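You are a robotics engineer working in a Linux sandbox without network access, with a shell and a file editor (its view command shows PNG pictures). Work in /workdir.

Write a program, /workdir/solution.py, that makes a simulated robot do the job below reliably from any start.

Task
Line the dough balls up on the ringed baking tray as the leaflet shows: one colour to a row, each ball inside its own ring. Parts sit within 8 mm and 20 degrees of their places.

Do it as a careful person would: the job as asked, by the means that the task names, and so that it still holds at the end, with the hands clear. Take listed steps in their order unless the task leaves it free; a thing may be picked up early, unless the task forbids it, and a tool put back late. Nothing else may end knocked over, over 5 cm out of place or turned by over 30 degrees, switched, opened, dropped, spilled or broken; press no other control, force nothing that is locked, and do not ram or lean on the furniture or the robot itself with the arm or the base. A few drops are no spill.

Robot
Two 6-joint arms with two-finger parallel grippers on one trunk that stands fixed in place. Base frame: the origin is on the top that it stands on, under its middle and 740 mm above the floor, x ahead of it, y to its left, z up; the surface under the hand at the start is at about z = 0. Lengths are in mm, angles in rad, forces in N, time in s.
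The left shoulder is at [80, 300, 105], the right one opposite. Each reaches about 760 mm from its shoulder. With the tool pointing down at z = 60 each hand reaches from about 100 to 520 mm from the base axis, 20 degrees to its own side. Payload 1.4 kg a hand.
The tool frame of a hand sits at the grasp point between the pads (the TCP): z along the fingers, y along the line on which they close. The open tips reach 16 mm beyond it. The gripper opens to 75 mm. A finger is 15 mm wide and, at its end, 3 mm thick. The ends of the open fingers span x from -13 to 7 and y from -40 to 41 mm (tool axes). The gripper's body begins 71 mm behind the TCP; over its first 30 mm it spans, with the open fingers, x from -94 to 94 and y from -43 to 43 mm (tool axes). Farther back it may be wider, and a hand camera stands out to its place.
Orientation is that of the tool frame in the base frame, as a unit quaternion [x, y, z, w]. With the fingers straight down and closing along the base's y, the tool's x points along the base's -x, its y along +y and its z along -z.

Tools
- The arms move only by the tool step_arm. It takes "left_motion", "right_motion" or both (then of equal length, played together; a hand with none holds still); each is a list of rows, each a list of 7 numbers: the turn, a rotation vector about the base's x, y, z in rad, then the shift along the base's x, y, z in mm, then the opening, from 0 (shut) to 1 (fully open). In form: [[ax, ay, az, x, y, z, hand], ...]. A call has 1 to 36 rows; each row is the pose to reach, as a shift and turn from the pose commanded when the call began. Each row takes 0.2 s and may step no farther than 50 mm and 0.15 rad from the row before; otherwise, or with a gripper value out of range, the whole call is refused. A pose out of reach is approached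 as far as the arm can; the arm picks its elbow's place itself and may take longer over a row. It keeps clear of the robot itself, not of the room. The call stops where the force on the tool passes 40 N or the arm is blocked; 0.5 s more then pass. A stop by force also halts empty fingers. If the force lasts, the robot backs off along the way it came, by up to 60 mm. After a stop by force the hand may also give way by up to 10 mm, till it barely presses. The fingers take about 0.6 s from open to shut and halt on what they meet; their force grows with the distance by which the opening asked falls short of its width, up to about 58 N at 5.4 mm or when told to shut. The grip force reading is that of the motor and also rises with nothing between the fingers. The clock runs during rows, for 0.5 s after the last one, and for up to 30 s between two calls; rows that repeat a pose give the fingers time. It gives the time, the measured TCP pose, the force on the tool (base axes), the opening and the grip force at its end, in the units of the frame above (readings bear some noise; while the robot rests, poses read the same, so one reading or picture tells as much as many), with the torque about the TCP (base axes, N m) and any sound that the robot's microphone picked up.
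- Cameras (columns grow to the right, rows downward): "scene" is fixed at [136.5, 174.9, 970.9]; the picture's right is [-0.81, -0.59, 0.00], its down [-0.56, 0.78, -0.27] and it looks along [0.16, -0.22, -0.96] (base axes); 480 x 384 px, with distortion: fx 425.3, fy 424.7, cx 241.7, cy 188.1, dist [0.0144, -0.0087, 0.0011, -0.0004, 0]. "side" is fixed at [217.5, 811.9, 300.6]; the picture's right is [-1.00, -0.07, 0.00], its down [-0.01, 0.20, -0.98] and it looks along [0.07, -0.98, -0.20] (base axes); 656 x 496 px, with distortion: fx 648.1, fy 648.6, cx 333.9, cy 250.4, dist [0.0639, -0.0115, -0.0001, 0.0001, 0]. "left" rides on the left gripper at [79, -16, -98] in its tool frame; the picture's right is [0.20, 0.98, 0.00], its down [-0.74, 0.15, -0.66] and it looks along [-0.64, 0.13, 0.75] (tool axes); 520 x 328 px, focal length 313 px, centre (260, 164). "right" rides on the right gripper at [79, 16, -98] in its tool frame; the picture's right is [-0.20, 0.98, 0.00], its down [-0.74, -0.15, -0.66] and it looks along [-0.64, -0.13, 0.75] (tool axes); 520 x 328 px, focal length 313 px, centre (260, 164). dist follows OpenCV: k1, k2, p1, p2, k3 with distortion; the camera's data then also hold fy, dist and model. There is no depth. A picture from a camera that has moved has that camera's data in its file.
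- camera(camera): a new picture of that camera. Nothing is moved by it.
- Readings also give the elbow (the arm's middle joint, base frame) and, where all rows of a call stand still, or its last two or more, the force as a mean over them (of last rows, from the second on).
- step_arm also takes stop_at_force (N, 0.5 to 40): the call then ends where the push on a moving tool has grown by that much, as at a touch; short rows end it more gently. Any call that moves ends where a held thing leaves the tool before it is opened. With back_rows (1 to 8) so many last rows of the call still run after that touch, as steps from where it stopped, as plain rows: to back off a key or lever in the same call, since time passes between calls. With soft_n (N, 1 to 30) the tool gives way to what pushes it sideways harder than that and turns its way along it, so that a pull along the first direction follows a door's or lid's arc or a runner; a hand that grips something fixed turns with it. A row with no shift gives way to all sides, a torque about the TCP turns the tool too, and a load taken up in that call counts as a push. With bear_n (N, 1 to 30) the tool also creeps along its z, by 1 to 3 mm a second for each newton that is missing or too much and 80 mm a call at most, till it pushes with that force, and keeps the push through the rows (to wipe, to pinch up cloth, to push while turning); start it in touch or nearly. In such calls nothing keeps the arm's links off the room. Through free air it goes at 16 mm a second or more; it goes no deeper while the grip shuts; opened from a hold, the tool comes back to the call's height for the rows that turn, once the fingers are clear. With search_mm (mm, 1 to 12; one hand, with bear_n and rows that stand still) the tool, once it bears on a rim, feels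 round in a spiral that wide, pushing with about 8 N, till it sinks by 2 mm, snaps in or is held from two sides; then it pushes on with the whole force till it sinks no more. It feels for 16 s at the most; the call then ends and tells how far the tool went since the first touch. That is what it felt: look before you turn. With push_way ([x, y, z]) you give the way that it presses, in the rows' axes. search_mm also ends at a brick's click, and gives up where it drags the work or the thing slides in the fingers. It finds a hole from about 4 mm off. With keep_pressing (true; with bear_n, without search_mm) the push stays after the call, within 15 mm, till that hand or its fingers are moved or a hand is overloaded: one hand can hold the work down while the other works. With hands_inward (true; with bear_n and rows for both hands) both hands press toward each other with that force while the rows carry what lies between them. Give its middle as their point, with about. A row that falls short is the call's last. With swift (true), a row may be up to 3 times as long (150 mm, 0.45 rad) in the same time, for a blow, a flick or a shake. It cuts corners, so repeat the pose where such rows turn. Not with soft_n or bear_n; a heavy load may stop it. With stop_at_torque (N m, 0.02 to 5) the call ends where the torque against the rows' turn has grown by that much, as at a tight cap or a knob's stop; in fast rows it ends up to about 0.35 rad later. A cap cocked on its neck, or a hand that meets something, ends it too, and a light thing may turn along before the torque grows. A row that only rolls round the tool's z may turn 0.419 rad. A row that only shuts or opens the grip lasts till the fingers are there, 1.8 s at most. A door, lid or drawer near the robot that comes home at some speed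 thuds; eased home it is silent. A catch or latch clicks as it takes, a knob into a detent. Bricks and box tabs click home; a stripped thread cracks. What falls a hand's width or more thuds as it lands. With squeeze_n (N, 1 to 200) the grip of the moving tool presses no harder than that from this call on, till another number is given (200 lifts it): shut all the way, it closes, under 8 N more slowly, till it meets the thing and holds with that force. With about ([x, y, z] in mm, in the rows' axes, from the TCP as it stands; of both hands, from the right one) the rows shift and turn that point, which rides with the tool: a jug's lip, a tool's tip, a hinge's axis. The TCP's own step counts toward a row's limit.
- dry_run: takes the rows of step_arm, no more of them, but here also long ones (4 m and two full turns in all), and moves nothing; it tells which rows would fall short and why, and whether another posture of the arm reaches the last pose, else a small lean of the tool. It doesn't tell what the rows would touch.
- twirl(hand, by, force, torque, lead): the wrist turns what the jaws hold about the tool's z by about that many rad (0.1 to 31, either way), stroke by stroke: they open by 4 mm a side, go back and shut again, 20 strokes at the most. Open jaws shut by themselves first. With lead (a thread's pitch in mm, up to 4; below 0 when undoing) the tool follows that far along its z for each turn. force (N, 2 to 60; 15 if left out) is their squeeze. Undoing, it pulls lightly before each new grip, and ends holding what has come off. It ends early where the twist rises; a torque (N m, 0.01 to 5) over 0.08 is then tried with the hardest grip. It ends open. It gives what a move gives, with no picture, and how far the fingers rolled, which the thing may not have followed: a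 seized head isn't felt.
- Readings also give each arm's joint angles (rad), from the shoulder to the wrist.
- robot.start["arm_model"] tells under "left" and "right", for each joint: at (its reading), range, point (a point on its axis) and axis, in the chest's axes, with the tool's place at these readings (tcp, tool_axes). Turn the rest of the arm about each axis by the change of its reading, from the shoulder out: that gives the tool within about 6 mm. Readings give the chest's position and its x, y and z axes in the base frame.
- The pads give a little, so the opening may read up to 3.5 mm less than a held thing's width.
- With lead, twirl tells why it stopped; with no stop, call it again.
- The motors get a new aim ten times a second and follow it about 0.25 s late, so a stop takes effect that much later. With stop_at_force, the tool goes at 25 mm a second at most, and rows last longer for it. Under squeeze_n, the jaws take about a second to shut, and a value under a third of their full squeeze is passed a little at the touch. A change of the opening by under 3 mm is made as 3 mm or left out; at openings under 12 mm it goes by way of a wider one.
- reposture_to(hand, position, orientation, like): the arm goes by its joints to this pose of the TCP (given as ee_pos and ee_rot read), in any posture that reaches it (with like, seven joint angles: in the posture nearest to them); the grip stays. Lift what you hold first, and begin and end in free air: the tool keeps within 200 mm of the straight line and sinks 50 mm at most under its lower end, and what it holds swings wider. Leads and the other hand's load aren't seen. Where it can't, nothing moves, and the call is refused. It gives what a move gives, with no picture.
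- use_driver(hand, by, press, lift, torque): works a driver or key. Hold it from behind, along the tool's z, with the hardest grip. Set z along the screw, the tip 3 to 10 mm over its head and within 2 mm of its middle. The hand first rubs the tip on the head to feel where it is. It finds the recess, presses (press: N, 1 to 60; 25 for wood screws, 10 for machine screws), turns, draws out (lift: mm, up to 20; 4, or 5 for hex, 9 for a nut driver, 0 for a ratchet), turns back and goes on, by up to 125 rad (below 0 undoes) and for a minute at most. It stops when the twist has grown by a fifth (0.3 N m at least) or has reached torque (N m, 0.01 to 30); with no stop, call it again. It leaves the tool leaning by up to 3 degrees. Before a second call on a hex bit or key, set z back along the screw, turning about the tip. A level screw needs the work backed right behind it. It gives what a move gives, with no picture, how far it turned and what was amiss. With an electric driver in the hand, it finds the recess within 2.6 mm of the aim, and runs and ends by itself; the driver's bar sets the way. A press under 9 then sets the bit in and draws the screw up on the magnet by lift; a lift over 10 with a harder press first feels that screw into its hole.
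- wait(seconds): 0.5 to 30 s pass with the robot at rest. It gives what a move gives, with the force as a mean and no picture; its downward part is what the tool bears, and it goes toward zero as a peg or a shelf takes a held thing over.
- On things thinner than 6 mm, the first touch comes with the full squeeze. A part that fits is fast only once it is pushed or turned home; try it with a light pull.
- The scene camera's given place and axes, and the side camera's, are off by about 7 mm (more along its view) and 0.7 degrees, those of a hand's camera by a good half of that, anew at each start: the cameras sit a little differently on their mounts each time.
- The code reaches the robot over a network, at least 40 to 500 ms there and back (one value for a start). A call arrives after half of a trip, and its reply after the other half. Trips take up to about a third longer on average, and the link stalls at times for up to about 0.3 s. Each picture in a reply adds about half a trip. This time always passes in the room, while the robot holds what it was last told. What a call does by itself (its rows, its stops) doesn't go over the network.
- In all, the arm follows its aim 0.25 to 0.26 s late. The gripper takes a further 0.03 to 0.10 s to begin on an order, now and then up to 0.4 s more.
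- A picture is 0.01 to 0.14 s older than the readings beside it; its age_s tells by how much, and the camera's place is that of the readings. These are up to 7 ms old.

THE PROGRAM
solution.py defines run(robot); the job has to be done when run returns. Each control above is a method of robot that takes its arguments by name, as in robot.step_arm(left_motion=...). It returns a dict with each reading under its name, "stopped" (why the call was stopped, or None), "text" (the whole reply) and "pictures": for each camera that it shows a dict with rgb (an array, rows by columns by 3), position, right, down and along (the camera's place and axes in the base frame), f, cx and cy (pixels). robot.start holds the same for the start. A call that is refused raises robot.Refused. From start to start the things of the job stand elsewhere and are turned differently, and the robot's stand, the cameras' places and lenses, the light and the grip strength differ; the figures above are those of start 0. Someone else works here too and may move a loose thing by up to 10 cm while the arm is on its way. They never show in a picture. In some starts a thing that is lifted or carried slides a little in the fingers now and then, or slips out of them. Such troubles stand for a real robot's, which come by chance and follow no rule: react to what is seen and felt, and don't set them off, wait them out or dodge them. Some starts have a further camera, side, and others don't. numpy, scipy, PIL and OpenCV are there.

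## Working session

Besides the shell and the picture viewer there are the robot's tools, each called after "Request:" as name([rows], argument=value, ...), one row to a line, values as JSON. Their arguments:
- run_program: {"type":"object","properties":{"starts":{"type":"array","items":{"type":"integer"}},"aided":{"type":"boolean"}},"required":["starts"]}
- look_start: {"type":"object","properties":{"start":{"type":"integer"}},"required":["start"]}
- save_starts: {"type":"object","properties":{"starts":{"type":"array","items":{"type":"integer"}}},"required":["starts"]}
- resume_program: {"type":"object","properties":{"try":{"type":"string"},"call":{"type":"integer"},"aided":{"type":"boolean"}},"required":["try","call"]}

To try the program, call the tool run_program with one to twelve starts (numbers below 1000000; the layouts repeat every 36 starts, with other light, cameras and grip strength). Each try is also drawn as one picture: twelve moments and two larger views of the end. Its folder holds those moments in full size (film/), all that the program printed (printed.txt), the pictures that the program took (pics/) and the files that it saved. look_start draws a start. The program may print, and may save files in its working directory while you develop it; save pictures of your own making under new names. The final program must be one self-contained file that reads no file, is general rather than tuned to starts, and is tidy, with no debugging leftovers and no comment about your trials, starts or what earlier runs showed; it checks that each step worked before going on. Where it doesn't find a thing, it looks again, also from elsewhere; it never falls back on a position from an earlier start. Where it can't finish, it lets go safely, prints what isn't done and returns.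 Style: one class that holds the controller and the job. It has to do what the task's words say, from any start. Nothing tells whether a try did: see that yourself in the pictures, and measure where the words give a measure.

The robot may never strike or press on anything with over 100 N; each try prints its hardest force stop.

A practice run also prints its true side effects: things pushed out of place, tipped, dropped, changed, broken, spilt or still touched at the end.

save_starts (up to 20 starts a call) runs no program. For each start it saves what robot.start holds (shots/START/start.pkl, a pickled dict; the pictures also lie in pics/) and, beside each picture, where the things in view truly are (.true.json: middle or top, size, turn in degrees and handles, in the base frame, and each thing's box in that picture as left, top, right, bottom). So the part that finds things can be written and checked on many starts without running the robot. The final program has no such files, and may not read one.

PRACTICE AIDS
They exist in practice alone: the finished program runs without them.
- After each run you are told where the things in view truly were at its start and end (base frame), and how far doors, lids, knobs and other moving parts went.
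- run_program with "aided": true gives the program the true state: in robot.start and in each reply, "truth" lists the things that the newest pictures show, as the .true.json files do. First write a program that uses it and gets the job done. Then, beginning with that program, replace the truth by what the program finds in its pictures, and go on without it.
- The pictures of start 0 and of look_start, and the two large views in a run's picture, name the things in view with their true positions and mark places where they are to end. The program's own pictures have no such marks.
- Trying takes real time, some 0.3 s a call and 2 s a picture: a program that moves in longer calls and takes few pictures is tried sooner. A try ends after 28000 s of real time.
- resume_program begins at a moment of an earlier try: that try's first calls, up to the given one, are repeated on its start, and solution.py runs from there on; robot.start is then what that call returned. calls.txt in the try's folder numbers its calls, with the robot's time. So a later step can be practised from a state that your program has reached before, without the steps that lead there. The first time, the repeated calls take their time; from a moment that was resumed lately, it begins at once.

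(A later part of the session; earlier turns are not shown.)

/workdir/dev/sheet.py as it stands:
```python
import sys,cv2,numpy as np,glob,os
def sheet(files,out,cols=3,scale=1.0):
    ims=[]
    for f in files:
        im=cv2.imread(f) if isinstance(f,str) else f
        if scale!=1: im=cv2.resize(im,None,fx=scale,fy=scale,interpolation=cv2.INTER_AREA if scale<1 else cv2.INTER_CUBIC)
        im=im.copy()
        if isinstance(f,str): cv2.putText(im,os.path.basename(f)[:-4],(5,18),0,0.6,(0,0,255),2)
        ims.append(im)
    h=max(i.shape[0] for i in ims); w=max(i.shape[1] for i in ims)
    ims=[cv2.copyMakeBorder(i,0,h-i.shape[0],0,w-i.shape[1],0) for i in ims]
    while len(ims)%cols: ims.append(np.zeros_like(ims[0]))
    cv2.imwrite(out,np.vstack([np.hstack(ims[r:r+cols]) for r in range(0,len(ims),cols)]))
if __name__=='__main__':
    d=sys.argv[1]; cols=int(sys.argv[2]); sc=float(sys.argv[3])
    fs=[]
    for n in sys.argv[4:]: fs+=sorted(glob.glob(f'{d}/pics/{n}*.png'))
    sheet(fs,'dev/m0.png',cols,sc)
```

```bash
cd /workdir; sed -n 420,951p dev/job.py
```

```text
        for colour in HUES if self.rings is not None else ():
            for _ in range(40):
                move = self.plan_row(colour)
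                if move is None:
                    break
                if self.reaches(move.hand, move.ball.xy, move.pick) and self.reaches(move.hand, move.goal, move.place):
                    return move
        return None

    def plan_row(self, colour):
        """Each loose ball's cheapest way into the row; of these the cheapest, with the active hand first."""
        goals = [Record(xy=self.rings[ring], ring=ring) for ring in self.empty_rings() if RING_COLOURS[ring] == colour]
        loose = [ball for ball in self.balls if ball.colour == colour and self.home_of(ball) is None]
        if not goals or not loose:
            return None
        cache, stages, moves = {}, None, []
        for ball in loose:
            move = self.cheapest_move(ball, goals, cache)
            if move.cost > EXTRA_MOVE_COST + 2:
                stages = stages or self.stages(colour, goals, cache)
                move = min(move, self.cheapest_relay(ball, stages, cache), key=lambda move: move.cost)
            moves.append(move)
        moves = [move for move in moves if np.isfinite(move.cost)]
        if not moves:
            return self.clear_the_way(goals, loose, cache)
        return min(moves, key=lambda move: move.cost + 10 * (move.hand != self.active))

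    def cheapest_move(self, ball, goals, cache, hands=SIDES):
        """The best hand, goal and pair of attitudes; the ball must end as upright as it lay."""
        tilt = ATTITUDES[:, :1] * np.c_[np.cos(ATTITUDES[:, 1]), np.sin(ATTITUDES[:, 1])]
        tipping = np.degrees(norm(tilt[:, None] - tilt, axis=2))
        change = np.where(tipping < 10.5, (tipping / 6) ** 2, np.inf) + 0.15 * abs(ATTITUDES[:, 1:] - ATTITUDES[:, 1])
        best = Record(cost=np.inf)
        for hand in hands:
            pick = self.grip_costs(hand, ball.xy, [ball], cache)
            arrive = pick[:, None] + change
            for goal in goals if np.isfinite(pick).any() else ():
                place = self.grip_costs(hand, goal.xy, [ball, getattr(goal, "occupant", None)], cache)
                total = arrive + place + getattr(goal, "onward", 0.0)
                first, second = np.unravel_index(total.argmin(), total.shape)
                if total[first, second] < best.cost:
                    best = Record(cost=total[first, second], hand=hand, ball=ball, pick=first, place=second,
                                  goal=goal.xy, ring=goal.ring, stage=goal)
        return best

    def free_spots(self, colour):
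        """Places on either tray where a ball of this colour can wait."""
        cos, sin = np.cos(self.supply.yaw), np.sin(self.supply.yaw)
        grid = np.array(list(product(np.linspace(-104, 104, 14), repeat=2))) @ [[cos, sin], [-sin, cos]]
        spots = [Record(xy=xy, ring=None) for xy in self.supply.centre + grid]
        spots += [Record(xy=xy, ring=ring) for ring, xy in enumerate(self.rings) if RING_COLOURS[ring] != colour]
        return [spot for spot in spots if all(norm(spot.xy - ball.xy) > 44 for ball in self.balls)]

    def stages(self, colour, goals, cache):
        """Places from which a ball gets into the row in one move, with what that and clearing them costs."""
        spots = self.free_spots(colour)
        for spot in spots:
            spot.onward = EXTRA_MOVE_COST + self.cheapest_move(spot, goals, cache).cost
        for ball in self.balls:
            if ball.colour == colour and self.home_of(ball) is not None:
                first = self.cheapest_move(ball, goals, cache)
                spots.append(Record(xy=ball.xy, ring=None, occupant=ball, first=first, onward=EXTRA_MOVE_COST + first.cost))
            elif ball.colour != colour and self.home_of(ball) is None:
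                onward = self.cheapest_move(ball, goals, cache).cost
                if np.isfinite(onward):
                    first = self.move_aside(ball, goals, cache)
                    spots.append(Record(xy=ball.xy, ring=None, occupant=ball, first=first,
                                        onward=2 * EXTRA_MOVE_COST + first.cost + onward))
        return [spot for spot in spots if np.isfinite(spot.onward)]

    def cheapest_relay(self, ball, stages, cache):
        """The first move of the ball's best way by a stage: its own, or that of the ball lying there."""
        move = self.cheapest_move(ball, stages, cache)
        if np.isfinite(move.cost) and hasattr(move.stage, "first"):
            return Record(**{**vars(move.stage.first), "cost": move.cost})
        return move

    def move_aside(self, ball, goals, cache):
        spots = [spot for spot in self.free_spots(ball.colour) if all(norm(spot.xy - goal.xy) > 45 for goal in goals)]
        return self.cheapest_move(ball, spots, cache)

    def clear_the_way(self, goals, loose, cache):
        """Moves aside a ball that lies too near an empty ring or a ball that is wanted."""
        moves = [self.move_aside(ball, goals, cache) for ball in self.balls
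                 if any(ball is not other and norm(ball.xy - other.xy) < 42 for other in goals + loose)]
        return min((move for move in moves if np.isfinite(move.cost)), key=lambda move: move.cost, default=None)

    def grip_costs(self, hand, xy, ignored, cache):
        """How awkward each attitude is for holding a ball at xy; infinite where it cannot be done."""
        near = [ball for ball in self.balls if norm(ball.xy - xy) < 75 and all(ball is not other for other in ignored)]
        key = (hand, *xy, *map(id, near))
        if key not in cache:
            cache[key] = self.reach_costs(hand, xy)
            if np.isfinite(cache[key]).any():
                cache[key] += self.clearance_costs(hand, xy, near)
        return cache[key]

    @staticmethod
    def tightness(room, least, enough, scale):
        return np.where(room < least, np.inf, (np.maximum(enough - room, 0) / scale) ** 2)

    def reach_costs(self, hand, xy):
        lean, roll = ATTITUDES.T
        radius, _ = self.polar(hand, xy + self.offset(hand, xy)[:2])
        nearest = np.interp(np.degrees(SIDES[hand] * roll), *NEAR_LIMIT) + lean * (50 + 70 * np.cos(roll) ** 4)
        return (self.tightness(self.farthest(HOVER_Z, lean, roll) - radius, 5, 55, 25)
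                + self.tightness(radius - nearest, -4, 45, 22)
                + (max(radius - 430, 0) / 60) ** 2
                + (lean / 0.25) ** 2 + (lean * np.sin(roll) / 0.07) ** 2 + (roll / 2) ** 2
                + sum(item.cost for item in self.penalties if item.hand == hand and norm(item.xy - xy) < 15))

    def clearance_costs(self, hand, xy, near):
        """Keeps the open fingers off other balls and the rims, and the hand off the pole and the other base."""
        stances = np.c_[np.tile(np.r_[xy, LOW_Z], (len(ATTITUDES), 1)), ATTITUDES]
        turns = self.orientation(hand, stances).as_matrix().transpose(0, 2, 1)
        edge = [(x, side * (OPEN_WIDTH / 2 + out * (3 + 0.27 * (16 - z))), z)
                for (x, z), side, out in product(FINGER_EDGE, (-1, 1), (0, 1))]
        fingers = np.r_[xy, BALL_Z] + (edge - GRIP_POINT) @ turns
        room = [norm(fingers - np.r_[ball.xy, BALL_Z], axis=2) - BALL_AXES[0] for ball in near]
        room += [np.hypot(self.outside(tray, fingers[..., :2]), np.maximum(fingers[..., 2] - RIM_Z, 0)) - 2
                 for tray in self.trays()]
        for tray in self.trays():
            across = self.outside(tray, fingers[..., :2]) * self.outside(tray, xy) < 0
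            room.append(np.where(across & (fingers[..., 2] < RIM_Z), -1.0, np.inf))
        if any(norm(ball.xy - xy) < 24 for ball in near):
            return np.full(len(ATTITUDES), np.inf)
        body = (xy + self.offset(hand, xy)[:2]) + (np.array(HAND_OUTLINE, float) @ turns)[..., :2]
        posts = np.minimum(norm(body, axis=2), norm(body - self.base[hand] * (1, -1), axis=2) - 30)
        return self.tightness(np.min(room, (0, 2)), 0.5, 10, 3.5) + self.tightness(posts.min(1), 25, 70, 25)

    def reaches(self, hand, xy, attitude):
        """Asks the robot whether the hand gets there; if not, that attitude is ruled out there."""
        over = self.stance_over(hand, xy, attitude)
        way = self.route(hand, over)
        low = over - np.r_[0, 0, HOVER_Z - LOW_Z + 2, 0, 0]
        inward = np.r_[self.base[hand] - over[:2], 0, 0, 0] / self.polar(hand, over)[0]
        stances = np.vstack([way[np.linspace(0, len(way) - 1, 24).astype(int)], low, low + 2 * inward])
        if "short" not in self.robot.dry_run(**{f"{hand}_motion": self.rows(hand, stances)})["text"]:
            return True
        self.penalties.append(Record(hand=hand, xy=xy, cost=np.where(np.arange(len(ATTITUDES)) == attitude, np.inf, 0)))
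        return False

    # ------------------------------------------------------------------ moving

    def polar(self, hand, points):
        x, y = np.moveaxis(points[..., :2] - self.base[hand], -1, 0)
        return np.hypot(x, y), np.arctan2(y, x)

    def stance_at(self, hand, radius, azimuth, z, lean):
        xy = self.base[hand] + radius * np.array([np.cos(azimuth), SIDES[hand] * np.sin(azimuth)])
        return np.r_[xy, z, lean, 0.0]

    def stance_over(self, hand, xy, attitude):
        return np.r_[xy + self.offset(hand, xy)[:2], HOVER_Z, ATTITUDES[attitude]]

    def orientation(self, hand, stances):
        """The tool's turn at these stances, with the wrist in the plane of the arm."""
        radius, azimuth = self.polar(hand, stances)
        lean, roll = stances[:, 3], stances[:, 4]
        heading = azimuth - np.arcsin(np.clip(TCP_OFFSET * np.sin(roll) / radius, -1, 1))
        return (Rotation.from_euler("ZY", np.c_[heading, -lean]) * FINGERS_DOWN
                * Rotation.from_rotvec(roll[:, None] * UP))

    @staticmethod
    def farthest(z, lean, roll):
        """The greatest distance of the TCP from the arm's base."""
        ahead, aside = TCP_OFFSET * np.cos(roll), TCP_OFFSET * np.sin(roll)
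        height = z + ahead * np.sin(lean) + HAND_LENGTH * np.cos(lean) - SHOULDER_Z
        slope = np.minimum(np.arcsin(height / (UPPER_ARM + FOREARM)) - 0.15, WRIST_BEND + lean)
        upper = np.sqrt(np.maximum(UPPER_ARM ** 2 - (height - FOREARM * np.sin(slope)) ** 2, 0))
        wrist = SHOULDER_OUT + upper + FOREARM * np.cos(slope)
        return np.hypot(wrist - ahead * np.cos(lean) + HAND_LENGTH * np.sin(lean), aside)

    def leg(self, hand, start, goal):
        """Stances from start to goal: straight as seen from above, but bent to stay within reach."""
        share = np.linspace(0, 1, 100)
        stances = start + share[:, None] * (goal - start)
        (first, heading), (last, final) = self.polar(hand, start), self.polar(hand, goal)
        sweep = min(abs(final - heading), 2.6) / np.pi
        radius = np.sinc(sweep) / ((1 - share) * np.sinc(sweep * (1 - share)) / first + share * np.sinc(sweep * share) / last)
        leeway = 2 * norm((goal - start) * (1, 1, 0, 100, 100)) * np.c_[share, 1 - share]
        inner = np.minimum(200 + 0.4 * np.maximum(stances[:, 2] - HOVER_Z, 0), ((first, last) + leeway).min(1))
        outer = np.maximum(self.farthest(*stances[:, 2:].T) - 15, ((first, last) - leeway).max(1))
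        radius, azimuth = np.minimum(np.maximum(radius, inner), outer), heading + share * (final - heading)
        stances[:, :2] = self.base[hand] + radius[:, None] * np.c_[np.cos(azimuth), np.sin(azimuth)]
        return stances

    def route(self, hand, goal):
        """Low over the trays; to and from anywhere else by a swing high above the table."""
        start = self.stance[hand]
        points = [start, goal]
        if max(start[2], goal[2]) > 150:
            points[1:1] = [self.stance_at(hand, 280.0, SIDES[hand] * self.polar(hand, end)[1], HIGH_Z, 0.3)
                           for end in (start, goal) if end[2] <= 150]
        return np.vstack([self.leg(hand, *ends) for ends in zip(points, points[1:])])

    def paced(self, hand, way, stride):
        """Picks one stance per row along the way, easing in and out."""
        turns = self.orientation(hand, way)
        effort = np.maximum(norm(np.diff(way[:, :3], axis=0), axis=1) / stride,
                            (turns[1:] * turns[:-1].inv()).magnitude() / 0.135)
        done = np.r_[0, np.cumsum(effort + 1e-6)]
        for count in range(1, 200):
            steps = np.minimum(1, np.minimum(0.45 * np.arange(1, count + 1), 0.3 * np.arange(count, 0, -1)))
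            if steps.sum() >= done[-1]:
                break
        marks = np.cumsum(steps) / steps.sum() * done[-1]
        return np.array([np.interp(marks, done, column) for column in way.T]).T

    def travel(self, goals):
        self.play({hand: self.paced(hand, self.route(hand, goal), 44.0) for hand, goal in goals.items()}, 2)

    def shift(self, hand, step):
        way = self.stance[hand] + np.linspace(0, 1, 10)[:, None] * np.r_[step, 0, 0]
        self.play({hand: self.paced(hand, way, 14.0)}, 2)

    def park(self, pose):
        goals = {hand: self.stance_at(hand, *pose) for hand in SIDES}
        for hand in SIDES:
            if norm(goals[hand] - self.stance[hand]) < 10:
                del goals[hand]
        if goals:
            self.travel(goals)

    def take_over(self, hand):
        """Gives the table to this hand; the other one steps aside."""
        for other in SIDES:
            if other != hand and self.stance[other][2] < 150:
                self.travel({other: self.stance_at(other, *ASIDE)})
        self.active, self.width[hand] = hand, OPEN_WIDTH

    def set_width(self, hand, width):
        """Opens or shuts the fingers gently where they stand."""
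        self.width[hand] = width
        for _ in range(3):
            now = self.reading[f"{hand}_grip_width"]
            if abs(now - width) < 2.5:
                return
            rows = [[0.0] * 6 + [float(now + share * (width - now)) / FULL_WIDTH] for share in (0.55, 1, 1)]
            self.reading = self.robot.step_arm(**{f"{hand}_motion": rows})
            if self.reading["stopped"]:
                self.adopt_measured_pose(hand)
        if abs(self.reading[f"{hand}_grip_width"] - width) >= 2.5:
            raise RuntimeError("the fingers are held up")

    def rows(self, hand, stances):
        position, rotation = self.aim[hand]
        turns = (self.orientation(hand, stances) * rotation.inv()).as_rotvec()
        return np.c_[turns, stances[:, :3] - position, np.full(len(stances), self.width[hand] / FULL_WIDTH)].tolist()

    def play(self, ways, rest_rows):
        """Sends the ways of one hand or both, and checks that they were followed to their ends."""
        length = max(map(len, ways.values())) + rest_rows
        ways = {hand: way[np.minimum(np.arange(length), len(way) - 1)] for hand, way in ways.items()}
        for part in np.array_split(np.arange(length), -(-length // 22)):
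            self.reading = self.robot.step_arm(**{f"{hand}_motion": self.rows(hand, way[part]) for hand, way in ways.items()})
< truncated lines 257-261 >
...> 25:
                    fault = fault or "the hand lags far behind"
            if fault:
                for hand in ways:
                    self.adopt_measured_pose(hand)
                raise RuntimeError(f"the move was cut short ({fault})")

    def adopt_measured_pose(self, hand):
        """After a stop the robot aims at where it stands."""
        position = np.array(self.reading[f"{hand}_ee_pos"], float)
        joints = self.reading[f"{hand}_joint angles"]
        self.aim[hand] = position, Rotation.from_quat(self.reading[f"{hand}_ee_rot"])
        self.stance[hand] = np.r_[position, np.pi - joints[1] - joints[3] - joints[4], -joints[6]]

    # ------------------------------------------------------------------ pictures

    def nominal_mount(self, hand):
        """Where the hand's camera is said to sit, in the tool frame."""
        picture = self.robot.start["pictures"][hand]
        position, rotation = self.aim[hand]
        axes = np.array([picture["right"], picture["down"], picture["along"]])
        return Record(position=rotation.inv().apply(picture["position"] - position),
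                      axes=rotation.inv().apply(axes), error=np.zeros(3))

    def look(self, camera):
        return self.make_view(camera, self.robot.camera(camera=camera)["pictures"][camera])

    def make_view(self, camera, picture):
        """A white-balanced picture with its camera's data and, on a hand, the tool's pose."""
        rgb = np.asarray(picture["rgb"], np.float32)
        sample = rgb[::3, ::3].reshape(-1, 3)
        sample = sample[(sample.mean(1) > 0.8 * np.median(sample)) & (sample.max(1) < 250)] + 1
        if len(sample):
            rgb = rgb / np.median(sample / sample.mean(1, keepdims=True), 0)
        distortion = picture.get("dist")
        view = Record(
            camera=camera, rgb=rgb, position=np.array(picture["position"], float),
            axes=np.array([picture["right"], picture["down"], picture["along"]], float),
            focal=np.array([picture["f"], picture.get("fy") or picture["f"]], float),
            middle=np.array([picture["cx"], picture["cy"]], float),
            distortion=np.zeros(5) if distortion is None else np.array(distortion, float))
        if camera in SIDES:
            mount = self.mount[camera]
            view.turn = Rotation.from_matrix(view.axes.T @ mount.axes)
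            view.tcp = view.position - view.turn.apply(mount.position)
            view.position += view.turn.apply(mount.error)
        return view

    @staticmethod
    def project(view, points):
        local = (points - view.position) @ view.axes.T
        depth = np.maximum(local[..., 2], 1.0)
        x, y = local[..., 0] / depth, local[..., 1] / depth
        k1, k2, p1, p2, k3 = view.distortion
        r2 = np.minimum(x * x + y * y, 2.0)
        gain = 1 + r2 * (k1 + r2 * (k2 + r2 * k3))
        bent = np.stack([x * gain + 2 * p1 * x * y + p2 * (r2 + 2 * x * x),
                         y * gain + 2 * p2 * x * y + p1 * (r2 + 2 * y * y)], -1)
        return bent * view.focal + view.middle

    @staticmethod
    def rays(view, pixels):
        plain = (np.reshape(pixels, (-1, 1, 2)) - view.middle) / view.focal
        plain = cv2.undistortPoints(plain, np.eye(3), view.distortion)[:, 0]
        rays = np.c_[plain, np.ones(len(plain))] @ view.axes
        return rays / norm(rays, axis=1, keepdims=True)

    @staticmethod
    def at_height(view, points, z):
        """Slides points along their lines of sight to the height z."""
        sight = points - view.position
        return view.position + sight * (z - view.position[2]) / np.minimum(sight[..., 2:], -1e-3)

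    @staticmethod
    def sample(image, pixels):
        return map_coordinates(image, [pixels[..., 1], pixels[..., 0]], order=1, cval=np.nan)

    def top_view(self, view, image, centre, half, step, turn):
        """The image as it lies on a plane through centre; NaN where the picture ends."""
        ticks = np.arange(-half, half + step / 2, step)
        plane = np.stack([*np.meshgrid(ticks, ticks), np.zeros((len(ticks),) * 2)], -1)
        points = centre + plane @ turn.as_matrix().T
        return self.sample(image, self.project(view, points)), points

    def calibrate_mount(self, hand):
        """Finds how the camera really sits from where it sees the open fingertips."""
        mount = self.mount[hand]
        view = self.look(hand)
        grey = np.maximum(view.rgb.mean(2), np.mean(self.robot.start["pictures"][hand]["rgb"], 2))
        tips = view.tcp + view.turn.apply([[6.3, side * (FULL_WIDTH / 2 + 1.6), 16.0] for side in (-1, 1)])
        seen = np.array([self.find_fingertip(grey, pixel) for pixel in self.project(view, tips)])
        fit = least_squares(lambda shift: (self.project(view, tips - shift) - seen).ravel(), np.zeros(3))
        if norm(fit.x) < 14 and norm(fit.fun) < 5:
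            mount.error = view.turn.inv().apply(fit.x)

    @staticmethod
    def find_fingertip(grey, guess):
        """The topmost point of the dark finger near guess."""
        zoom = 4
        left, top = (guess - 36).astype(int)
        patch = cv2.resize(grey[top:top + 90, left:left + 72], None, fx=zoom, fy=zoom,
                           interpolation=cv2.INTER_CUBIC)
        dark = patch < (np.percentile(patch, 5) + np.median(patch[:30 * zoom])) / 2
        dark = cv2.morphologyEx(dark.astype(np.uint8), cv2.MORPH_OPEN,
                                cv2.getStructuringElement(cv2.MORPH_ELLIPSE, (13, 13)))
        count, labels, stats, _ = cv2.connectedComponentsWithStats(dark)
        if count < 2:
            return guess
        rows, columns = np.nonzero(labels == 1 + stats[1:, cv2.CC_STAT_AREA].argmax())
        apex = np.array([columns[rows < rows.min() + 10].mean(), rows.min()])
        return [left, top] + (apex + 0.5) / zoom - 0.5

    # ------------------------------------------------------------------ finding balls

    @staticmethod
    def hue_and_saturation(rgb):
        red, green, blue = np.moveaxis(np.log(rgb + 12), -1, 0)
        redness, yellowness = red - green, (red + green) / 2 - blue
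        return np.degrees(np.arctan2(redness, yellowness)), np.hypot(redness, yellowness)

    def find_balls(self, view):
        """Round patches of dough colour that have a ball's size for their distance."""
        zoom = 1 if view.camera in SIDES else 3
        smooth = cv2.resize(cv2.GaussianBlur(view.rgb, (0, 0), 0.7), None, fx=zoom, fy=zoom)
        hue, saturation = self.hue_and_saturation(smooth)
        coloured = ((saturation > 0.27) & (hue > -55) & (hue < 55)).astype(np.uint8)
        coloured = cv2.morphologyEx(coloured, cv2.MORPH_OPEN, np.ones((3, 3), np.uint8))
        depth = cv2.distanceTransform(binary_fill_holes(coloured).astype(np.uint8), cv2.DIST_L2, 5)
        peaks = np.argwhere((depth == maximum_filter(depth, 9)) & (depth > 6))
        balls, taken = [], []
        for peak in peaks[np.argsort(-depth[tuple(peaks.T)])]:
            pixel, radius = (peak[::-1] + 0.5) / zoom - 0.5, depth[tuple(peak)] / zoom
            if any(norm(pixel - other) < 1.2 * size for other, size in taken):
                continue
            taken.append((pixel, radius))
            ground = self.at_height(view, view.position + self.rays(view, pixel)[0], BALL_Z)
            distance = norm(ground - view.position)
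            if not 0.55 < radius * distance / (view.focal[0] * BALL_AXES[0]) < 1.7:
                continue
            ball = self.fit_ball(view, pixel, radius, np.diag(BALL_AXES))
            if ball is not None and 0.75 < norm(ball.centre - view.position) / distance < 1.3:
                balls.append(ball)
        return balls

    def refit_ball(self, view, centre, shape):
        """Fits the outline of a ball that is thought to be near centre."""
        ball = None
        for _ in range(2):
            radius = view.focal[0] * 0.95 * BALL_AXES[0] / norm(centre - view.position)
            ball = self.fit_ball(view, self.project(view, centre), radius, shape)
            if ball is None:
                return None
            centre = ball.centre
        return ball if ball.roundness > 0.4 else None

    def fit_ball(self, view, pixel, radius, shape):
        """Fits an ellipsoid, the unit sphere mapped by shape, to the outline round pixel."""
        angles = np.linspace(0, 2 * np.pi, 64, endpoint=False)
        spokes = np.c_[np.cos(angles), np.sin(angles)]
        inner = pixel + radius * np.concatenate([0.3 * spokes, 0.55 * spokes])
        tint = np.array([np.nanmedian(self.sample(view.rgb[..., i], inner)) for i in range(3)])
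        hue, saturation = self.hue_and_saturation(tint)
        colour = min(HUES, key=lambda name: abs(HUES[name] - hue))
        if not saturation > 0.2 or abs(HUES[colour] - hue) > 20:
            return None
        chroma = cv2.GaussianBlur(view.rgb @ (tint - tint.mean()).astype(np.float32), (0, 0), 0.7)
        steps = np.linspace(0.6 * radius, 1.55 * radius + 2, 80)
        profiles = self.sample(chroma, pixel + steps[:, None] * spokes[:, None])
        fall = np.nan_to_num(-np.gradient(profiles, steps, axis=1))
        steepest = fall.max(1, keepdims=True)
        weight = np.clip(fall - steepest / 2, 0, None) * (abs(steps - steps[fall.argmax(1), None]) < 3)
        edge = (weight * steps).sum(1) / (weight.sum(1) + 1e-9)
        sharp = steepest[:, 0] > 0.15 * np.median(steepest)
        if sharp.sum() < 24:
            return None
        rays = self.rays(view, (pixel + edge[:, None] * spokes)[sharp]) @ np.linalg.inv(shape).T
        rays /= norm(rays, axis=1, keepdims=True)
        slack = (0.5 + 0.025 * radius) / view.focal[0]

        def on_outline(cone):
            size = norm(cone)
            return abs(np.arccos(np.clip(rays @ cone / size, -1, 1)) - np.arccos(min(1, 1 / size))) < slack

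        def cone_through(chosen):
            return np.linalg.lstsq(rays[chosen], np.ones(len(rays[chosen])), rcond=None)[0]

        thirds = np.arange(3) * (len(rays) // 4)
        cone = max((cone_through((first + thirds) % len(rays)) for first in range(len(rays))),
                   key=lambda cone: on_outline(cone).sum())
        for _ in range(3):
            cone = cone_through(on_outline(cone))
        if norm(cone) <= 1:
            return None
        centre = view.position + shape @ cone / np.sqrt(cone @ cone - 1)
        return Record(colour=colour, centre=centre, roundness=on_outline(cone).sum() / len(angles))

    # ------------------------------------------------------------------ finding trays

    @staticmethod
    def dark_lines(view):
        """How much each pixel lies on a thin dark line; NaN where the tray's floor is hidden."""
        size = 11 if view.camera in SIDES else 5
        grey = cv2.GaussianBlur(view.rgb.mean(2), (0, 0), 0.6)
        around = cv2.morphologyEx(grey, cv2.MORPH_CLOSE,
                                  cv2.getStructuringElement(cv2.MORPH_ELLIPSE, (size, size)))
        lines = (around - grey) / (around + 15) / (0.3 if view.camera in SIDES else 0.1)
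        if view.camera in SIDES:
            lines[around < 0.45 * np.percentile(around, 65)] = np.nan
        return lines

    def search_rings(self, view, lines, centre, half, grid, yaws, tilts):
        """Best place for the grid's origin: rings count for it, bare floor under a ring against."""
        step = 1.5
        ticks = np.arange(-19, 20) * step
        distance = np.hypot(*np.meshgrid(ticks, ticks))
        on_ring = (abs(distance - RING_RADIUS) < 1.3).astype(np.float32)
        beside = (abs(distance - RING_RADIUS - 6) < 1.3).astype(np.float32)
        on_ring, beside = on_ring / on_ring.sum(), beside / beside.sum()
        widened = cv2.dilate(np.nan_to_num(lines), np.ones((3, 3))) if view.camera in SIDES else lines
        widened = np.where(np.isnan(lines), np.nan, np.minimum(widened, 1))
        best = Record(score=-np.inf)
        for tilt in tilts:
            turn = Rotation.from_rotvec([*tilt, 0])
            top, points = self.top_view(view, widened, centre, half, step, turn)
            evidence = (cv2.filter2D(np.nan_to_num(top), -1, on_ring - beside)
                        - 0.2 * cv2.filter2D(np.isfinite(top).astype(np.float32), -1, on_ring))
            evidence = maximum_filter(evidence, 3)
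            size, margin = len(top), int(norm(grid, axis=1).max() / step) + 2
            padded = np.pad(evidence, margin)
            for yaw in yaws:
                spin = Rotation.from_euler("z", yaw)
                corners = margin + np.round(spin.apply(grid)[:, :2] / step).astype(int)
                total = sum(padded[y:y + size, x:x + size] for x, y in corners)
                peak = np.unravel_index(total.argmax(), total.shape)
                if total[peak] > best.score:
                    best = Record(score=total[peak], origin=points[peak], turn=turn * spin)
        return best

    def fit_rings(self, view, lines, grid, origin, turn):
        """Refines the grid's pose on the printed lines, and tells how much of each ring was seen."""
        angles = np.linspace(0, 2 * np.pi, 40, endpoint=False)
        outward = np.tile(np.c_[np.cos(angles), np.sin(angles), 0 * angles], (len(grid), 1))
        model = np.repeat(grid, len(angles), 0) + RING_RADIUS * outward
        along = np.cross(UP, outward)
        for reach in (5.0, 4.0, 3.0, 2.0, 2.0):
            def pixels(points, change=np.zeros(6)):
                moved = (Rotation.from_rotvec(change[:3] / 100) * turn).as_matrix()
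                return self.project(view, origin + change[3:] + points @ moved.T)

            steps = np.linspace(-reach, reach, 33)
            profiles = self.sample(lines, pixels(model[:, None] + steps[:, None] * outward[:, None]))
            visible = np.isfinite(profiles).all(1)
            profiles = np.nan_to_num(profiles)
            darkest, where = profiles.max(1), profiles.argmax(1)
            found = visible & (darkest > 0.5) & (where > 0) & (where < len(steps) - 1)
            if found.sum() < 12:
                break
            weight = np.clip(profiles - 0.6 * darkest[:, None], 0, None) * (abs(steps - steps[where, None]) < 1.6)
            shift = (weight * steps).sum(1) / (weight.sum(1) + 1e-9)
            seen = pixels(model + shift[:, None] * outward)[found]
            normal = (pixels(model + along) - pixels(model))[found][:, ::-1] * [1, -1]
            normal /= norm(normal, axis=1, keepdims=True)
            change = least_squares(
                lambda change: np.r_[((pixels(model[found], change) - seen) * normal).sum(1), 0.15 * change],
                np.zeros(6), loss="cauchy", f_scale=reach / 3).x
            origin, turn = origin + change[3:], Rotation.from_rotvec(change[:3] / 100) * turn
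        return Record(origin=origin, turn=turn, found=found.reshape(len(grid), -1).mean(1),
                      visible=visible.reshape(len(grid), -1).mean(1))


def run(robot):
    DoughBallJob(robot).run()
```

```bash
cd /workdir; cat dev/tail.py; cat dev/rv.py; cat dev/p3.py; ls; ls dev; ls tries 2>/dev/null; nproc
```

```text
# ---- debug tail
import pickle as _pickle, time as _time
class _Robot:
    def __init__(s, robot):
        s.r, s.start, s.Refused, s.log, s.n, s.f, s.t = robot, robot.start, robot.Refused, [], 0, open("trace.txt", "w", buffering=1), 0
    def say(s, *a):
        print("%6.1f" % s.t, *[np.round(x, 1).tolist() if isinstance(x, (np.ndarray, float, np.floating)) else x for x in a], file=s.f)
    def __getattr__(s, name):
        def call(**k):
            r = getattr(s.r, name)(**k); s.n += 1; s.t = r.get("t", s.t)
            if name == "camera": s.pic = s.n
            if r.get("stopped"): s.say("STOP", s.n, r["stopped"])
            for line in r["text"].split("\n"):
                if "short" in line or "sound" in line or "heard" in line: s.say("TEXT", s.n, name, line[:260])
            s.log.append((s.n, name, k, {a: ({c: {x: y for x, y in p.items() if x != "rgb"} for c, p in b.items()} if a == "pictures" else b) for a, b in r.items() if a != "text"}))
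            return r
        return call
class _Job(DoughBallJob):
    def attempt(s, m):
        s.robot.say("MOVE", m.hand, m.ball.colour, m.ball.xy, "r", s.polar(m.hand, m.ball.xy)[0], np.degrees(ATTITUDES[m.pick]), "->", m.goal, "r", s.polar(m.hand, m.goal)[0], np.degrees(ATTITUDES[m.place]), "ring", m.ring, "cost", m.cost)
        ok = super().attempt(m)
        s.robot.say("  END", ok, "dev", m.ball.xy - m.goal); return ok
    def close_in(s, hand, miss, pause_height):
        s.robot.say("   miss", s.robot.pic, miss, "at", np.array(s.reading[hand + "_ee_pos"]), "aim-read", s.aim[hand][0] - s.reading[hand + "_ee_pos"]); super().close_in(hand, miss, pause_height)
    def set_width(s, hand, w):
        super().set_width(hand, w); s.robot.say("  width", s.robot.pic, s.reading[hand + "_grip_width"], "N", s.reading[hand + "_grasp_force"], "z", s.reading[hand + "_ee_pos"][2], "F", s.reading[hand + "_contact_force"], "fix", s.fixes[-1].offset)
    def find_held_ball(s, v):
        old = s.held.in_tool.copy(); c = super().find_held_ball(v); s.robot.say("   held", old, "->", s.held.in_tool, "raw", v.turn.inv().apply(s.last.centre - v.tcp), "%.2f" % s.last.roundness); return c
    def refit_ball(s, *a):
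        s.last = super().refit_ball(*a); return s.last
    def follow(s, v, colour, centre):
        c = super().follow(v, colour, centre); s.robot.say("   ball raw-prior", s.last.centre - centre, "%.2f" % s.last.roundness, "tool", v.turn.inv().apply(c - v.tcp)); return c
    def follow_ring(s, v, ring, tray):
        t = s.fit_rings(v, s.dark_lines(v), RING_GRID - RING_GRID[ring], tray.origin, tray.turn)
        s.robot.say("   ring", t.origin, "ypr", np.degrees(t.turn.as_euler("ZYX") - [s.ringed.yaw, 0, 0]), "own %.2f found %.1f vis %.1f" % (t.found[ring], t.found.sum(), t.visible[t.visible > .7].sum()), "score %.1f" % getattr(tray, "score", 0))
        return super().follow_ring(v, ring, tray)
    def survey(s):
        super().survey(); s.robot.say("SURVEY", len(s.balls), "empty", s.empty_rings(), None if s.rings is None else ("tray", s.ringed.centre.round().tolist(), round(float(np.degrees(s.ringed.yaw))), "off", np.round([norm(s.rings - b.xy, axis=1).min() for b in s.balls], 1).tolist()))
    def calibrate_mount(s, hand):
        super().calibrate_mount(hand); s.robot.say("MOUNT", hand, s.mount[hand].error)
    def register_map(s):
        super().register_map(); s.robot.say("REGISTER", s.fixes[-1].offset)
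def run(robot):
    r = _Robot(robot)
    try: _Job(r).run()
    finally: _pickle.dump((r.start, r.log), open("log.pkl", "wb"))
import sys,glob,pickle; sys.path.insert(0,'/workdir/dev')
from job import *
from sheet import sheet
np.set_printoptions(suppress=True,linewidth=200,precision=2)
class Run:
    def __init__(s,d):
        s.d=d=glob.glob(f'/workdir/runs/{d}*')[0]; s.start,s.log=pickle.load(open(d+'/log.pkl','rb'))
        files=sorted((f for f in glob.glob(d+'/pics/*.png') if '/000_' not in f),key=lambda f:int(f.split('/')[-1].split('_')[0]))
        s.cams=[l for l in s.log if l[1]=='camera']; s.file={l[0]:f for l,f in zip(s.cams,files)}; s.by={l[0]:l for l in s.log}
        s.J=DoughBallJob(Record(start=s.start))
        for l in open(d+'/trace.txt'):
            if 'MOUNT' in l: s.J.mount[l.split()[2]].error=np.array(eval(l[l.index('['):]))
    def view(s,n):
        cam=s.by[n][2]['camera']; p=dict(s.by[n][3]['pictures'][cam]); p['rgb']=cv2.imread(s.file[n])[...,::-1]
        return s.J.make_view(cam,p)
    def near(s,n): return min(s.file,key=lambda k:abs(k-n))
    def show(s,ns,cols=3,balls=True,scale=1.0):
        ims=[]
        for n in ns:
            n=s.near(n); im=cv2.imread(s.file[n]); v=s.view(n)
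            for b in s.J.find_balls(v) if balls else ():
                u=s.J.project(v,b.centre); r=v.focal[0]*13.2/norm(b.centre-v.position)
                cv2.circle(im,tuple((u*8).astype(int)),int(r*8),(0,0,255),1,cv2.LINE_AA,3); cv2.putText(im,'%s%.1f'%(b.colour[0],b.roundness),tuple((u+[-14,-r-2]).astype(int)),0,.4,(255,0,0),1)
            cv2.putText(im,str(n),(5,20),0,.7,(0,0,255),2); ims.append(im)
        sheet(ims,'/workdir/dev/m0.png',cols,scale)
if __name__=='__main__':
    Run(sys.argv[1]).show([int(x) for x in sys.argv[2:]])
import sys,re; sys.path.insert(0,'dev')
from rv import *
import job
def variant(mode):
    src=open('dev/job.py').read()
    a=src.index('        chroma = cv2.GaussianBlur(view.rgb @'); b=src.index('        steepest = fall.max(1')
    if mode=='lin': return job.DoughBallJob
    body='''        steps = np.linspace(0.6 * radius, 1.55 * radius + 2, 80)
        along = pixel + steps[:, None] * spokes[:, None]
        rgb = cv2.GaussianBlur(view.rgb, (0, 0), 0.7)
        profiles = np.stack([self.sample(rgb[..., i], along) for i in range(3)], -1)
        logs = np.log(tint + 12)
        purity = np.log(profiles + 12) @ (logs - logs.mean())
        ds = steps[1] - steps[0]
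        from scipy.ndimage import gaussian_filter1d as g1
        paling = np.nan_to_num(-np.gradient(purity, axis=1))
        grad = np.nan_to_num(norm(np.gradient(profiles, axis=1), axis=2))
'''+{'log':'        fall = paling\n',
     'prod':'        fall = np.clip(g1(paling, 1.5 / ds, axis=1), 0, None) * grad\n',
     'prod1':'        fall = np.clip(g1(paling, 0.8 / ds, axis=1), 0, None) * grad\n',
     'prod3':'        fall = np.clip(g1(paling, 2.5 / ds, axis=1), 0, None) * grad\n'}[mode]
    ns={}; exec(src[:a]+body+src[b:],ns); return ns['DoughBallJob']
if __name__=='__main__':
  runs=[Run(d) for d in sys.argv[2:]]
  for mode in sys.argv[1].split(','):
    C=variant(mode); E={c:[] for c in HUES}; H=[]
    for R in runs:
      J=C(Record(start=R.start)); J.mount=R.J.mount; pre=None; last=None
      for n,name,k,r in R.log:
        if name=='step_arm': last=r
        if name!='camera' or k['camera']=='scene' or 'truth' not in r: continue
        h=k['camera']; v=R.view(n); w=last[h+'_grip_width']
        if v.tcp[2]>80: continue
        if w<27:
            if pre is None: continue
            b=J.refit_ball(v,v.tcp+v.turn.apply(pre*(1,0,1)),v.turn.as_matrix()@np.diag([13.5,w/2+.3,12.6]))
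            if b is not None: H.append((*(v.turn.inv().apply(b.centre-v.tcp)-pre*(1,0,1)),b.roundness))
            continue
        B=[b for b in J.find_balls(v) if b.roundness>.8 and norm(b.centre-v.position)<260]
        for b in B:
            if norm(b.centre-v.tcp)<15: pre=v.turn.inv().apply(b.centre-v.tcp)
        T=np.array([t['centre'] for t in r['truth'] if 'ball' in t['name']],float).reshape(-1,3); T[:,2]=15.6
        if len(B)<4 or len(T)<4: continue
        P=np.array([b.centre for b in B]); m=norm(P[:,None,:2]-T[:,:2],axis=2).argmin(1); D=P-v.position; U=D/norm(D,axis=1)[:,None]
        f=lambda x:Rotation.from_rotvec(x[:3]/100).apply(T[m]-v.tcp)+v.tcp+x[3:]-v.position
        o=least_squares(lambda x:np.r_[np.cross(f(x),U).ravel(),.03*x],np.zeros(6))
        if abs(o.fun[:-6]).max()>1.2: continue
        for b,d,t in zip(B,D,f(o.x)):
            if norm(t)<200: E[b.colour].append(100*(norm(d)/norm(t)-1))
    H=np.array(H)
    print(mode,' '.join('%s n%d %.1f+-%.1f[%.1f %.1f]'%(c[0],len(e),np.median(e),np.std(e),min(e),max(e)) for c,e in E.items() if e),'| held n',len(H),np.median(H,0),H.std(0),np.percentile(H[:,0],[2,98]))
dev
pics
runs
shots
solution.py
start0
geo.py
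job.py
m0.png
m1.png
m2.png
mont.py
mont2.py
p1.py
p2.py
p3.py
plansim.py
rv.py
s0.png
sheet.py
t1.py
t10.py
t11.py
t2.py
t3.py
t4.py
t5.py
t6.py
t7.py
t8.py
t9.py
tail.py
tail2.py
2
```

```bash
cd /workdir; sed -n 668,690p dev/job.py; cat dev/tail2.py; ls runs runs/009*; cat runs/010*/printed.txt | head -70; sed -n 1,60p runs/009*/trace.txt
```

```text
        return np.c_[turns, stances[:, :3] - position, np.full(len(stances), self.width[hand] / FULL_WIDTH)].tolist()

    def play(self, ways, rest_rows):
        """Sends the ways of one hand or both, and checks that they were followed to their ends."""
        length = max(map(len, ways.values())) + rest_rows
        ways = {hand: way[np.minimum(np.arange(length), len(way) - 1)] for hand, way in ways.items()}
        for part in np.array_split(np.arange(length), -(-length // 22)):
            self.reading = self.robot.step_arm(**{f"{hand}_motion": self.rows(hand, way[part]) for hand, way in ways.items()})
            fault = self.reading["stopped"] or ("out of reach" in self.reading["text"] and "a pose is out of reach")
            for hand, way in ways.items():
                self.stance[hand] = way[part[-1]]
                self.aim[hand] = way[part[-1], :3], self.orientation(hand, way[part])[-1]
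                if norm(self.aim[hand][0] - self.reading[f"{hand}_ee_pos"]) > 25:
                    fault = fault or "the hand lags far behind"
            if fault:
                for hand in ways:
                    self.adopt_measured_pose(hand)
                raise RuntimeError(f"the move was cut short ({fault})")

    def adopt_measured_pose(self, hand):
        """After a stop the robot aims at where it stands."""
        position = np.array(self.reading[f"{hand}_ee_pos"], float)
        joints = self.reading[f"{hand}_joint angles"]

def run(robot):
    r=_Robot(robot); J=_Job(r); J.prepare()
    h='left'
    def go(ws,**k):
        t0=r.t; J.reading=r.step_arm(left_motion=[[0.]*6+[w/75] for w in ws],**k)
        if J.reading['stopped']: J.adopt_measured_pose(h)
        return '%.1f/%.1fN%s(%.1fs)'%(J.reading['left_grip_width'],J.reading['left_grasp_force'],'!' if J.reading['stopped'] else '',r.t-t0)
    plans={
     'ramp3':[(list(np.arange(43,22,-2.86))+[23,23],dict(squeeze_n=200))],
     'staged':[([29,29],dict(squeeze_n=200)),([26,26,23,23],{})],
     'cap4':[([23]*5,dict(squeeze_n=4))],
     'cap3':[([23]*5,dict(squeeze_n=3))],
     'cap5':[([23]*5,dict(squeeze_n=5))],
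     'st_cap3':[([30,30],dict(squeeze_n=200)),([23]*4,dict(squeeze_n=3))],
     'shut2':[([30,30],dict(squeeze_n=200)),([0]*4,dict(squeeze_n=2))],
     'shut3':[([30,30],dict(squeeze_n=200)),([0]*4,dict(squeeze_n=3))],
    }
    balls=sorted(J.balls,key=lambda b:abs(J.polar(h,b.xy)[0]-280))
    for ball,(name,plan) in zip(balls,plans.items()):
        out=[]
        J.travel({h:J.stance_over(h,ball.xy,26)}); v=J.look(h); c=J.identify(v,ball)
        for _ in range(2):
            J.close_in(h,c-v.tcp-v.turn.apply(GRIP_POINT),20.); v=J.look(h); c=J.follow(v,ball.colour,c)
        r0=norm(J.last.centre-v.position)
        for rep in range(4):
            s=[go(ws,**k) for ws,k in plan]
            s.append(go([plan[-1][0][-1]]*2)); s.append(go([46,46],squeeze_n=200)[:4]); out.append(' '.join(s))
        v=J.look(h); b=J.refit_ball(v,c,np.diag(BALL_AXES))
        print(name,ball.colour,'range %.1f -> %.1f round %.2f'%(r0,norm(b.centre-v.position),b.roundness)); print('   '+'\n   '.join(out))
        J.lift(h)
runs:
003_start4
004_start4
005_start4
006_start26
006_start4
007_start12
007_start17
007_start20
007_start30
007_start4
007_start6
007_start8
007_start9
008_start20
009_start15
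010_start15

runs/009_start15:
calls.txt
film
film.png
log.pkl
pics
printed.txt
solution.py
trace.txt
ramp3 yellow range 134.7 -> 134.3 round 1.00
   23.0/2.5N!(4.0s) 23.0/2.9N(1.3s) 45.9
   23.0/2.9N!(2.7s) 23.0/2.2N(1.4s) 45.9
   23.0/2.7N!(2.7s) 23.0/2.9N(1.4s) 45.9
   22.7/3.6N!(2.7s) 22.7/3.0N(1.3s) 45.9
staged green range 135.1 -> 134.8 round 0.98
   28.8/0.0N(2.4s) 22.7/3.6N!(1.7s) 22.7/3.1N(1.4s) 45.9
   28.8/0.1N(1.5s) 22.7/3.2N!(1.7s) 22.7/3.7N(1.4s) 45.9
   28.8/0.1N(1.6s) 23.0/3.5N!(1.7s) 23.0/3.0N(1.4s) 45.9
   28.8/0.1N(1.5s) 23.0/3.1N!(1.8s) 23.0/4.3N(1.4s) 45.9
cap4 brown range 137.5 -> 137.7 round 0.91
   24.4/2.9N(3.9s) 24.4/2.8N(1.4s) 45.4
   26.3/2.2N(3.1s) 26.3/2.9N(1.4s) 46.2
   25.8/2.9N(3.2s) 25.8/2.6N(1.4s) 45.4
   22.1/5.2N!(3.3s) 21.8/4.4N(1.4s) 45.9
cap3 yellow range 134.9 -> 134.9 round 1.00
   24.1/1.8N(4.0s) 24.1/1.9N(1.4s) 46.2
   22.1/4.7N!(3.3s) 22.1/3.9N(1.4s) 45.9
   22.1/4.1N!(2.8s) 22.1/4.8N(1.4s) 45.9
   21.3/5.7N!(3.0s) 21.3/6.0N(1.3s) 46.5
cap5 yellow range 134.2 -> 166.5 round 0.55
   23.8/2.9N(3.8s) 23.8/2.9N(1.4s) 45.6
   21.6/6.4N!(3.3s) 21.6/6.1N(1.3s) 45.4
   16.5/16.5N!(2.8s) 23.0/0.1N(1.4s) 46.2
   22.1/0.0N(3.3s) 22.1/0.2N(1.4s) 45.9
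st_cap3 green range 136.4 -> 136.3 round 0.83
   30.0/0.7N(2.2s) 23.5/2.8N(2.2s) 23.5/2.6N(1.4s) 46.2
   30.2/0.4N(1.6s) 24.1/1.8N(2.0s) 24.1/2.5N(1.3s) 45.9
   30.0/0.1N(1.5s) 23.0/2.1N!(3.0s) 23.0/2.1N(1.4s) 46.2
   30.2/0.0N(1.5s) 21.3/5.3N!(1.8s) 21.8/3.7N(1.3s) 45.9
shut2 brown range 137.2 -> 137.3 round 0.92
   30.2/1.2N(2.2s) 26.3/1.9N(5.7s) 26.3/1.9N(1.4s) 46.2
   30.2/0.0N(1.5s) 24.6/2.2N(2.0s) 24.6/2.0N(1.4s) 45.6
   29.7/0.3N(1.6s) 24.1/1.4N(2.0s) 24.1/2.0N(1.4s) 45.9
   30.2/1.0N(1.6s) 23.8/2.6N(2.2s) 23.8/2.7N(1.3s) 45.6
shut3 yellow range 136.0 -> 153.1 round 0.64
   29.7/0.1N(2.7s) 21.0/4.9N(2.1s) 21.0/5.1N(1.4s) 45.9
   30.0/0.1N(1.6s) 18.2/1.5N(2.6s) 18.2/5.6N(1.4s) 46.2
   30.2/0.0N(1.6s) 19.0/4.0N(3.5s) 19.0/3.8N(1.4s) 45.9
   30.0/0.1N(1.6s) 20.4/2.0N(2.4s) 20.4/2.1N(1.4s) 46.5
   7.0 MOUNT left [2.5, -0.5, -1.8]
   7.0 MOUNT right [-1.5, 0.1, -1.1]
   7.0 SURVEY 15 empty [0, 1, 2, 3, 4, 5, 6, 7, 8, 9, 10, 11, 12, 13, 14] ('tray', [225.0, 515.0], -13, 'off', [224.1, 232.4, 285.1, 284.5, 165.6, 355.0, 347.5, 296.8, 164.3, 355.9, 224.1, 344.6, 173.4, 238.0, 181.2])
  17.6 REGISTER [21.1, 5.4, 0.0]
  17.6 MOVE left yellow [269.3, 215.0] r 225.9 [0.0, 0.0] -> [188.1, 583.8] r 311.3 [0.0, 0.0] ring 1 cost 0.0
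  21.4    miss 12 [-2.9, -1.2, -50.0] at [289.4, 221.5, 69.2] aim-read [1.0, -1.1, 0.8]
  24.3    ball raw-prior [-0.7, -0.7, -0.1] 1.00 tool [-1.3, 0.4, 29.2]
  24.3    miss 14 [-0.6, 0.6, -21.7] at [286.3, 218.7, 41.2] aim-read [1.2, 0.5, -1.2]
  27.1    ball raw-prior [0.6, 1.1, 0.4] 1.00 tool [-1.9, 0.9, 8.0]
  29.5   width 16 23.5 N 2.3 z 19.0 F [1.3, 0.1, 2.6] fix [18.7, 5.3, -3.6]
  36.1    held [-1.9, 0.0, 8.0] -> [-1.6, 0.7, 6.8] raw [-0.6, 0.5, 5.5] 0.83
  36.1    ring [204.4, 594.8, 3.9] ypr [3.8, 0.5, 0.6] own 0.90 found 5.8 vis 4.0 score 3.5
  36.1    miss 20 [-3.3, 5.5, -46.3] at [207.3, 588.6, 69.9] aim-read [-0.5, 0.5, 0.1]
  39.5    held [-1.6, 0.7, 6.8] -> [-1.3, 0.5, 6.4] raw [-0.2, 0.3, 5.0] 0.81
  39.5    ring [204.6, 595.8, 3.6] ypr [3.8, 0.5, 0.7] own 0.65 found 5.3 vis 3.8 score 0.0
  39.5    miss 22 [2.1, 1.8, -14.5] at [201.9, 593.3, 37.5] aim-read [1.6, 1.3, -1.8]
  42.1    held [-1.3, 0.5, 6.4] -> [-1.1, 0.5, 6.1] raw [0.1, 0.3, 4.7] 0.86
  42.1    ring [206.4, 594.9, 3.7] ypr [3.6, 0.5, 0.6] own 0.55 found 4.7 vis 2.8 score 0.0
  44.7   width 24 46.2 N 0.1 z 21.6 F [0.9, 0.4, 0.6] fix [18.7, 5.3, -3.6]
  47.2    ball raw-prior [-1.6, 1.3, -1.6] 1.00 tool [-1.9, 0.8, 53.1]
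  47.2    ring [205.6, 594.8, 4.6] ypr [3.7, 0.5, 0.7] own 0.78 found 5.1 vis 4.0 score 0.0
  47.2   END True dev [-1.1, 0.1]
  47.2 MOVE left yellow [269.1, 153.0] r 255.6 [0.0, 0.0] -> [288.1, 561.3] r 346.9 [0.0, 0.0] ring 3 cost 0.0
  53.3    miss 31 [-4.3, 0.0, -50.7] at [288.9, 156.7, 69.4] aim-read [-1.1, 1.7, 0.6]
  56.1    ball raw-prior [0.6, 0.1, -0.1] 1.00 tool [-5.8, 0.9, 28.6]
  56.1    miss 33 [3.6, -1.3, -21.1] at [281.4, 158.1, 40.1] aim-read [2.1, 0.3, -0.8]
  58.9    ball raw-prior [0.4, 1.0, 0.6] 1.00 tool [-0.6, 0.6, 8.2]
  61.4 STOP 36 stopped in row 3 (left hand): the held thing left the tool; the commanded pose is now the measured one
  61.4   width 35 22.1 N 3.9 z 19.6 F [-2.4, 0.9, 1.6] fix [18.2, 4.3, -3.5]
  67.9    held [-0.6, 0.0, 8.2] -> [-1.0, 1.0, 8.7] raw [-2.6, 1.3, 10.8] 0.72
  67.9    ring [306.7, 571.9, 3.0] ypr [3.6, 0.1, 0.4] own 1.00 found 4.1 vis 3.0 score 2.7
  72.8    held [-1.0, 1.0, 8.7] -> [-1.2, 0.9, 8.5] raw [-1.9, 1.1, 9.5] 0.70
  72.8    miss 41 [-2.7, 0.6, -49.7] at [288.7, 155.7, 70.8] aim-read [-1.4, 1.7, -0.8]
  76.1    held [-1.2, 0.9, 8.5] -> [-1.1, 0.6, 8.0] raw [-0.7, 0.6, 7.5] 0.73
  76.1    miss 43 [2.9, -1.0, -12.3] at [283.3, 157.5, 32.5] aim-read [1.3, 0.5, -0.2]
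  78.7    held [-1.1, 0.6, 8.0] -> [-1.1, 0.7, 7.9] raw [-1.0, 0.7, 7.8] 0.75
  81.2   width 45 46.2 N 0.1 z 20.1 F [2.2, 0.0, -0.4] fix [18.2, 4.3, -3.5]
  83.7    ball raw-prior [0.6, -0.4, 0.2] 1.00 tool [-3.7, 0.9, 55.7]
  83.7   width 48 46.2 N 0.1 z 67.8 F [0.0, 1.3, -1.7] fix [18.2, 4.3, -3.5]
  83.7   END False dev [-18.4, -408.7]
  92.5 SURVEY 15 empty [0, 2, 3, 4, 5, 6, 7, 8, 9, 10, 11, 12, 13, 14] ('tray', [225.0, 515.0], -13, 'off', [284.9, 232.3, 1.6, 284.5, 165.6, 355.0, 347.4, 224.0, 164.3, 296.8, 344.6, 355.9, 173.3, 238.0, 181.3])
  92.5 MOVE left yellow [270.4, 153.1] r 256.6 [0.0, -15.0] -> [238.1, 572.5] r 325.5 [0.0, -15.0] ring 2 cost 0.0
 103.1    miss 56 [0.2, -0.9, -51.5] at [287.5, 158.1, 70.3] aim-read [1.1, -0.6, -0.3]
 106.2    ball raw-prior [-0.5, -0.3, 0.6] 1.00 tool [-1.6, -0.2, 28.4]
 106.2    miss 58 [-0.5, -0.1, -20.9] at [288.2, 157.0, 40.0] aim-read [0.6, -0.4, -1.5]
 109.0    ball raw-prior [-0.6, -0.6, 0.7] 1.00 tool [-1.7, -0.1, 7.5]
 111.6 STOP 61 stopped in row 3 (left hand): the held thing left the tool; the commanded pose is now the measured one
 111.6   width 60 21.0 N 5.4 z 19.0 F [0.4, 0.8, 3.7] fix [18.4, 3.1, -3.6]
 118.3    held [-1.7, -0.0, 7.5] -> [-1.4, 0.7, 7.2] raw [-0.3, 0.5, 5.8] 0.78
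 118.3    ring [256.8, 583.7, 3.4] ypr [3.7, 0.4, 0.7] own 1.00 found 5.1 vis 5.0 score 3.4
 118.3    miss 64 [-0.1, -1.9, -47.3] at [256.4, 585.2, 71.1] aim-read [0.1, -1.9, -1.1]
 121.7    held [-1.4, 0.7, 7.2] -> [-1.2, 0.6, 7.1] raw [-0.2, 0.4, 5.8] 0.83
 121.7    ring [257.5, 583.9, 3.3] ypr [3.6, 0.4, 0.7] own 0.62 found 5.9 vis 3.9 score 0.0
 121.7    miss 66 [1.9, 2.6, -13.0] at [255.2, 580.9, 36.3] aim-read [1.2, 0.5, -1.6]
 124.4    held [-1.2, 0.6, 7.1] -> [-0.8, 0.4, 6.6] raw [0.9, 0.1, 4.4] 0.78
 124.4    ring [257.6, 583.8, 3.2] ypr [3.6, 0.4, 0.7] own 0.45 found 5.0 vis 2.8 score 0.0
 126.9   width 68 46.5 N 0.1 z 21.9 F [-0.9, 1.3, 0.9] fix [18.4, 3.1, -3.6]
 129.4    ball raw-prior [-0.1, 0.0, -1.4] 1.00 tool [-2.2, 0.1, 53.0]
 129.4    ring [257.4, 583.7, 4.3] ypr [3.5, 0.4, 0.7] own 0.80 found 5.4 vis 5.0 score 0.0
 129.4   END True dev [-0.1, -1.2]
```

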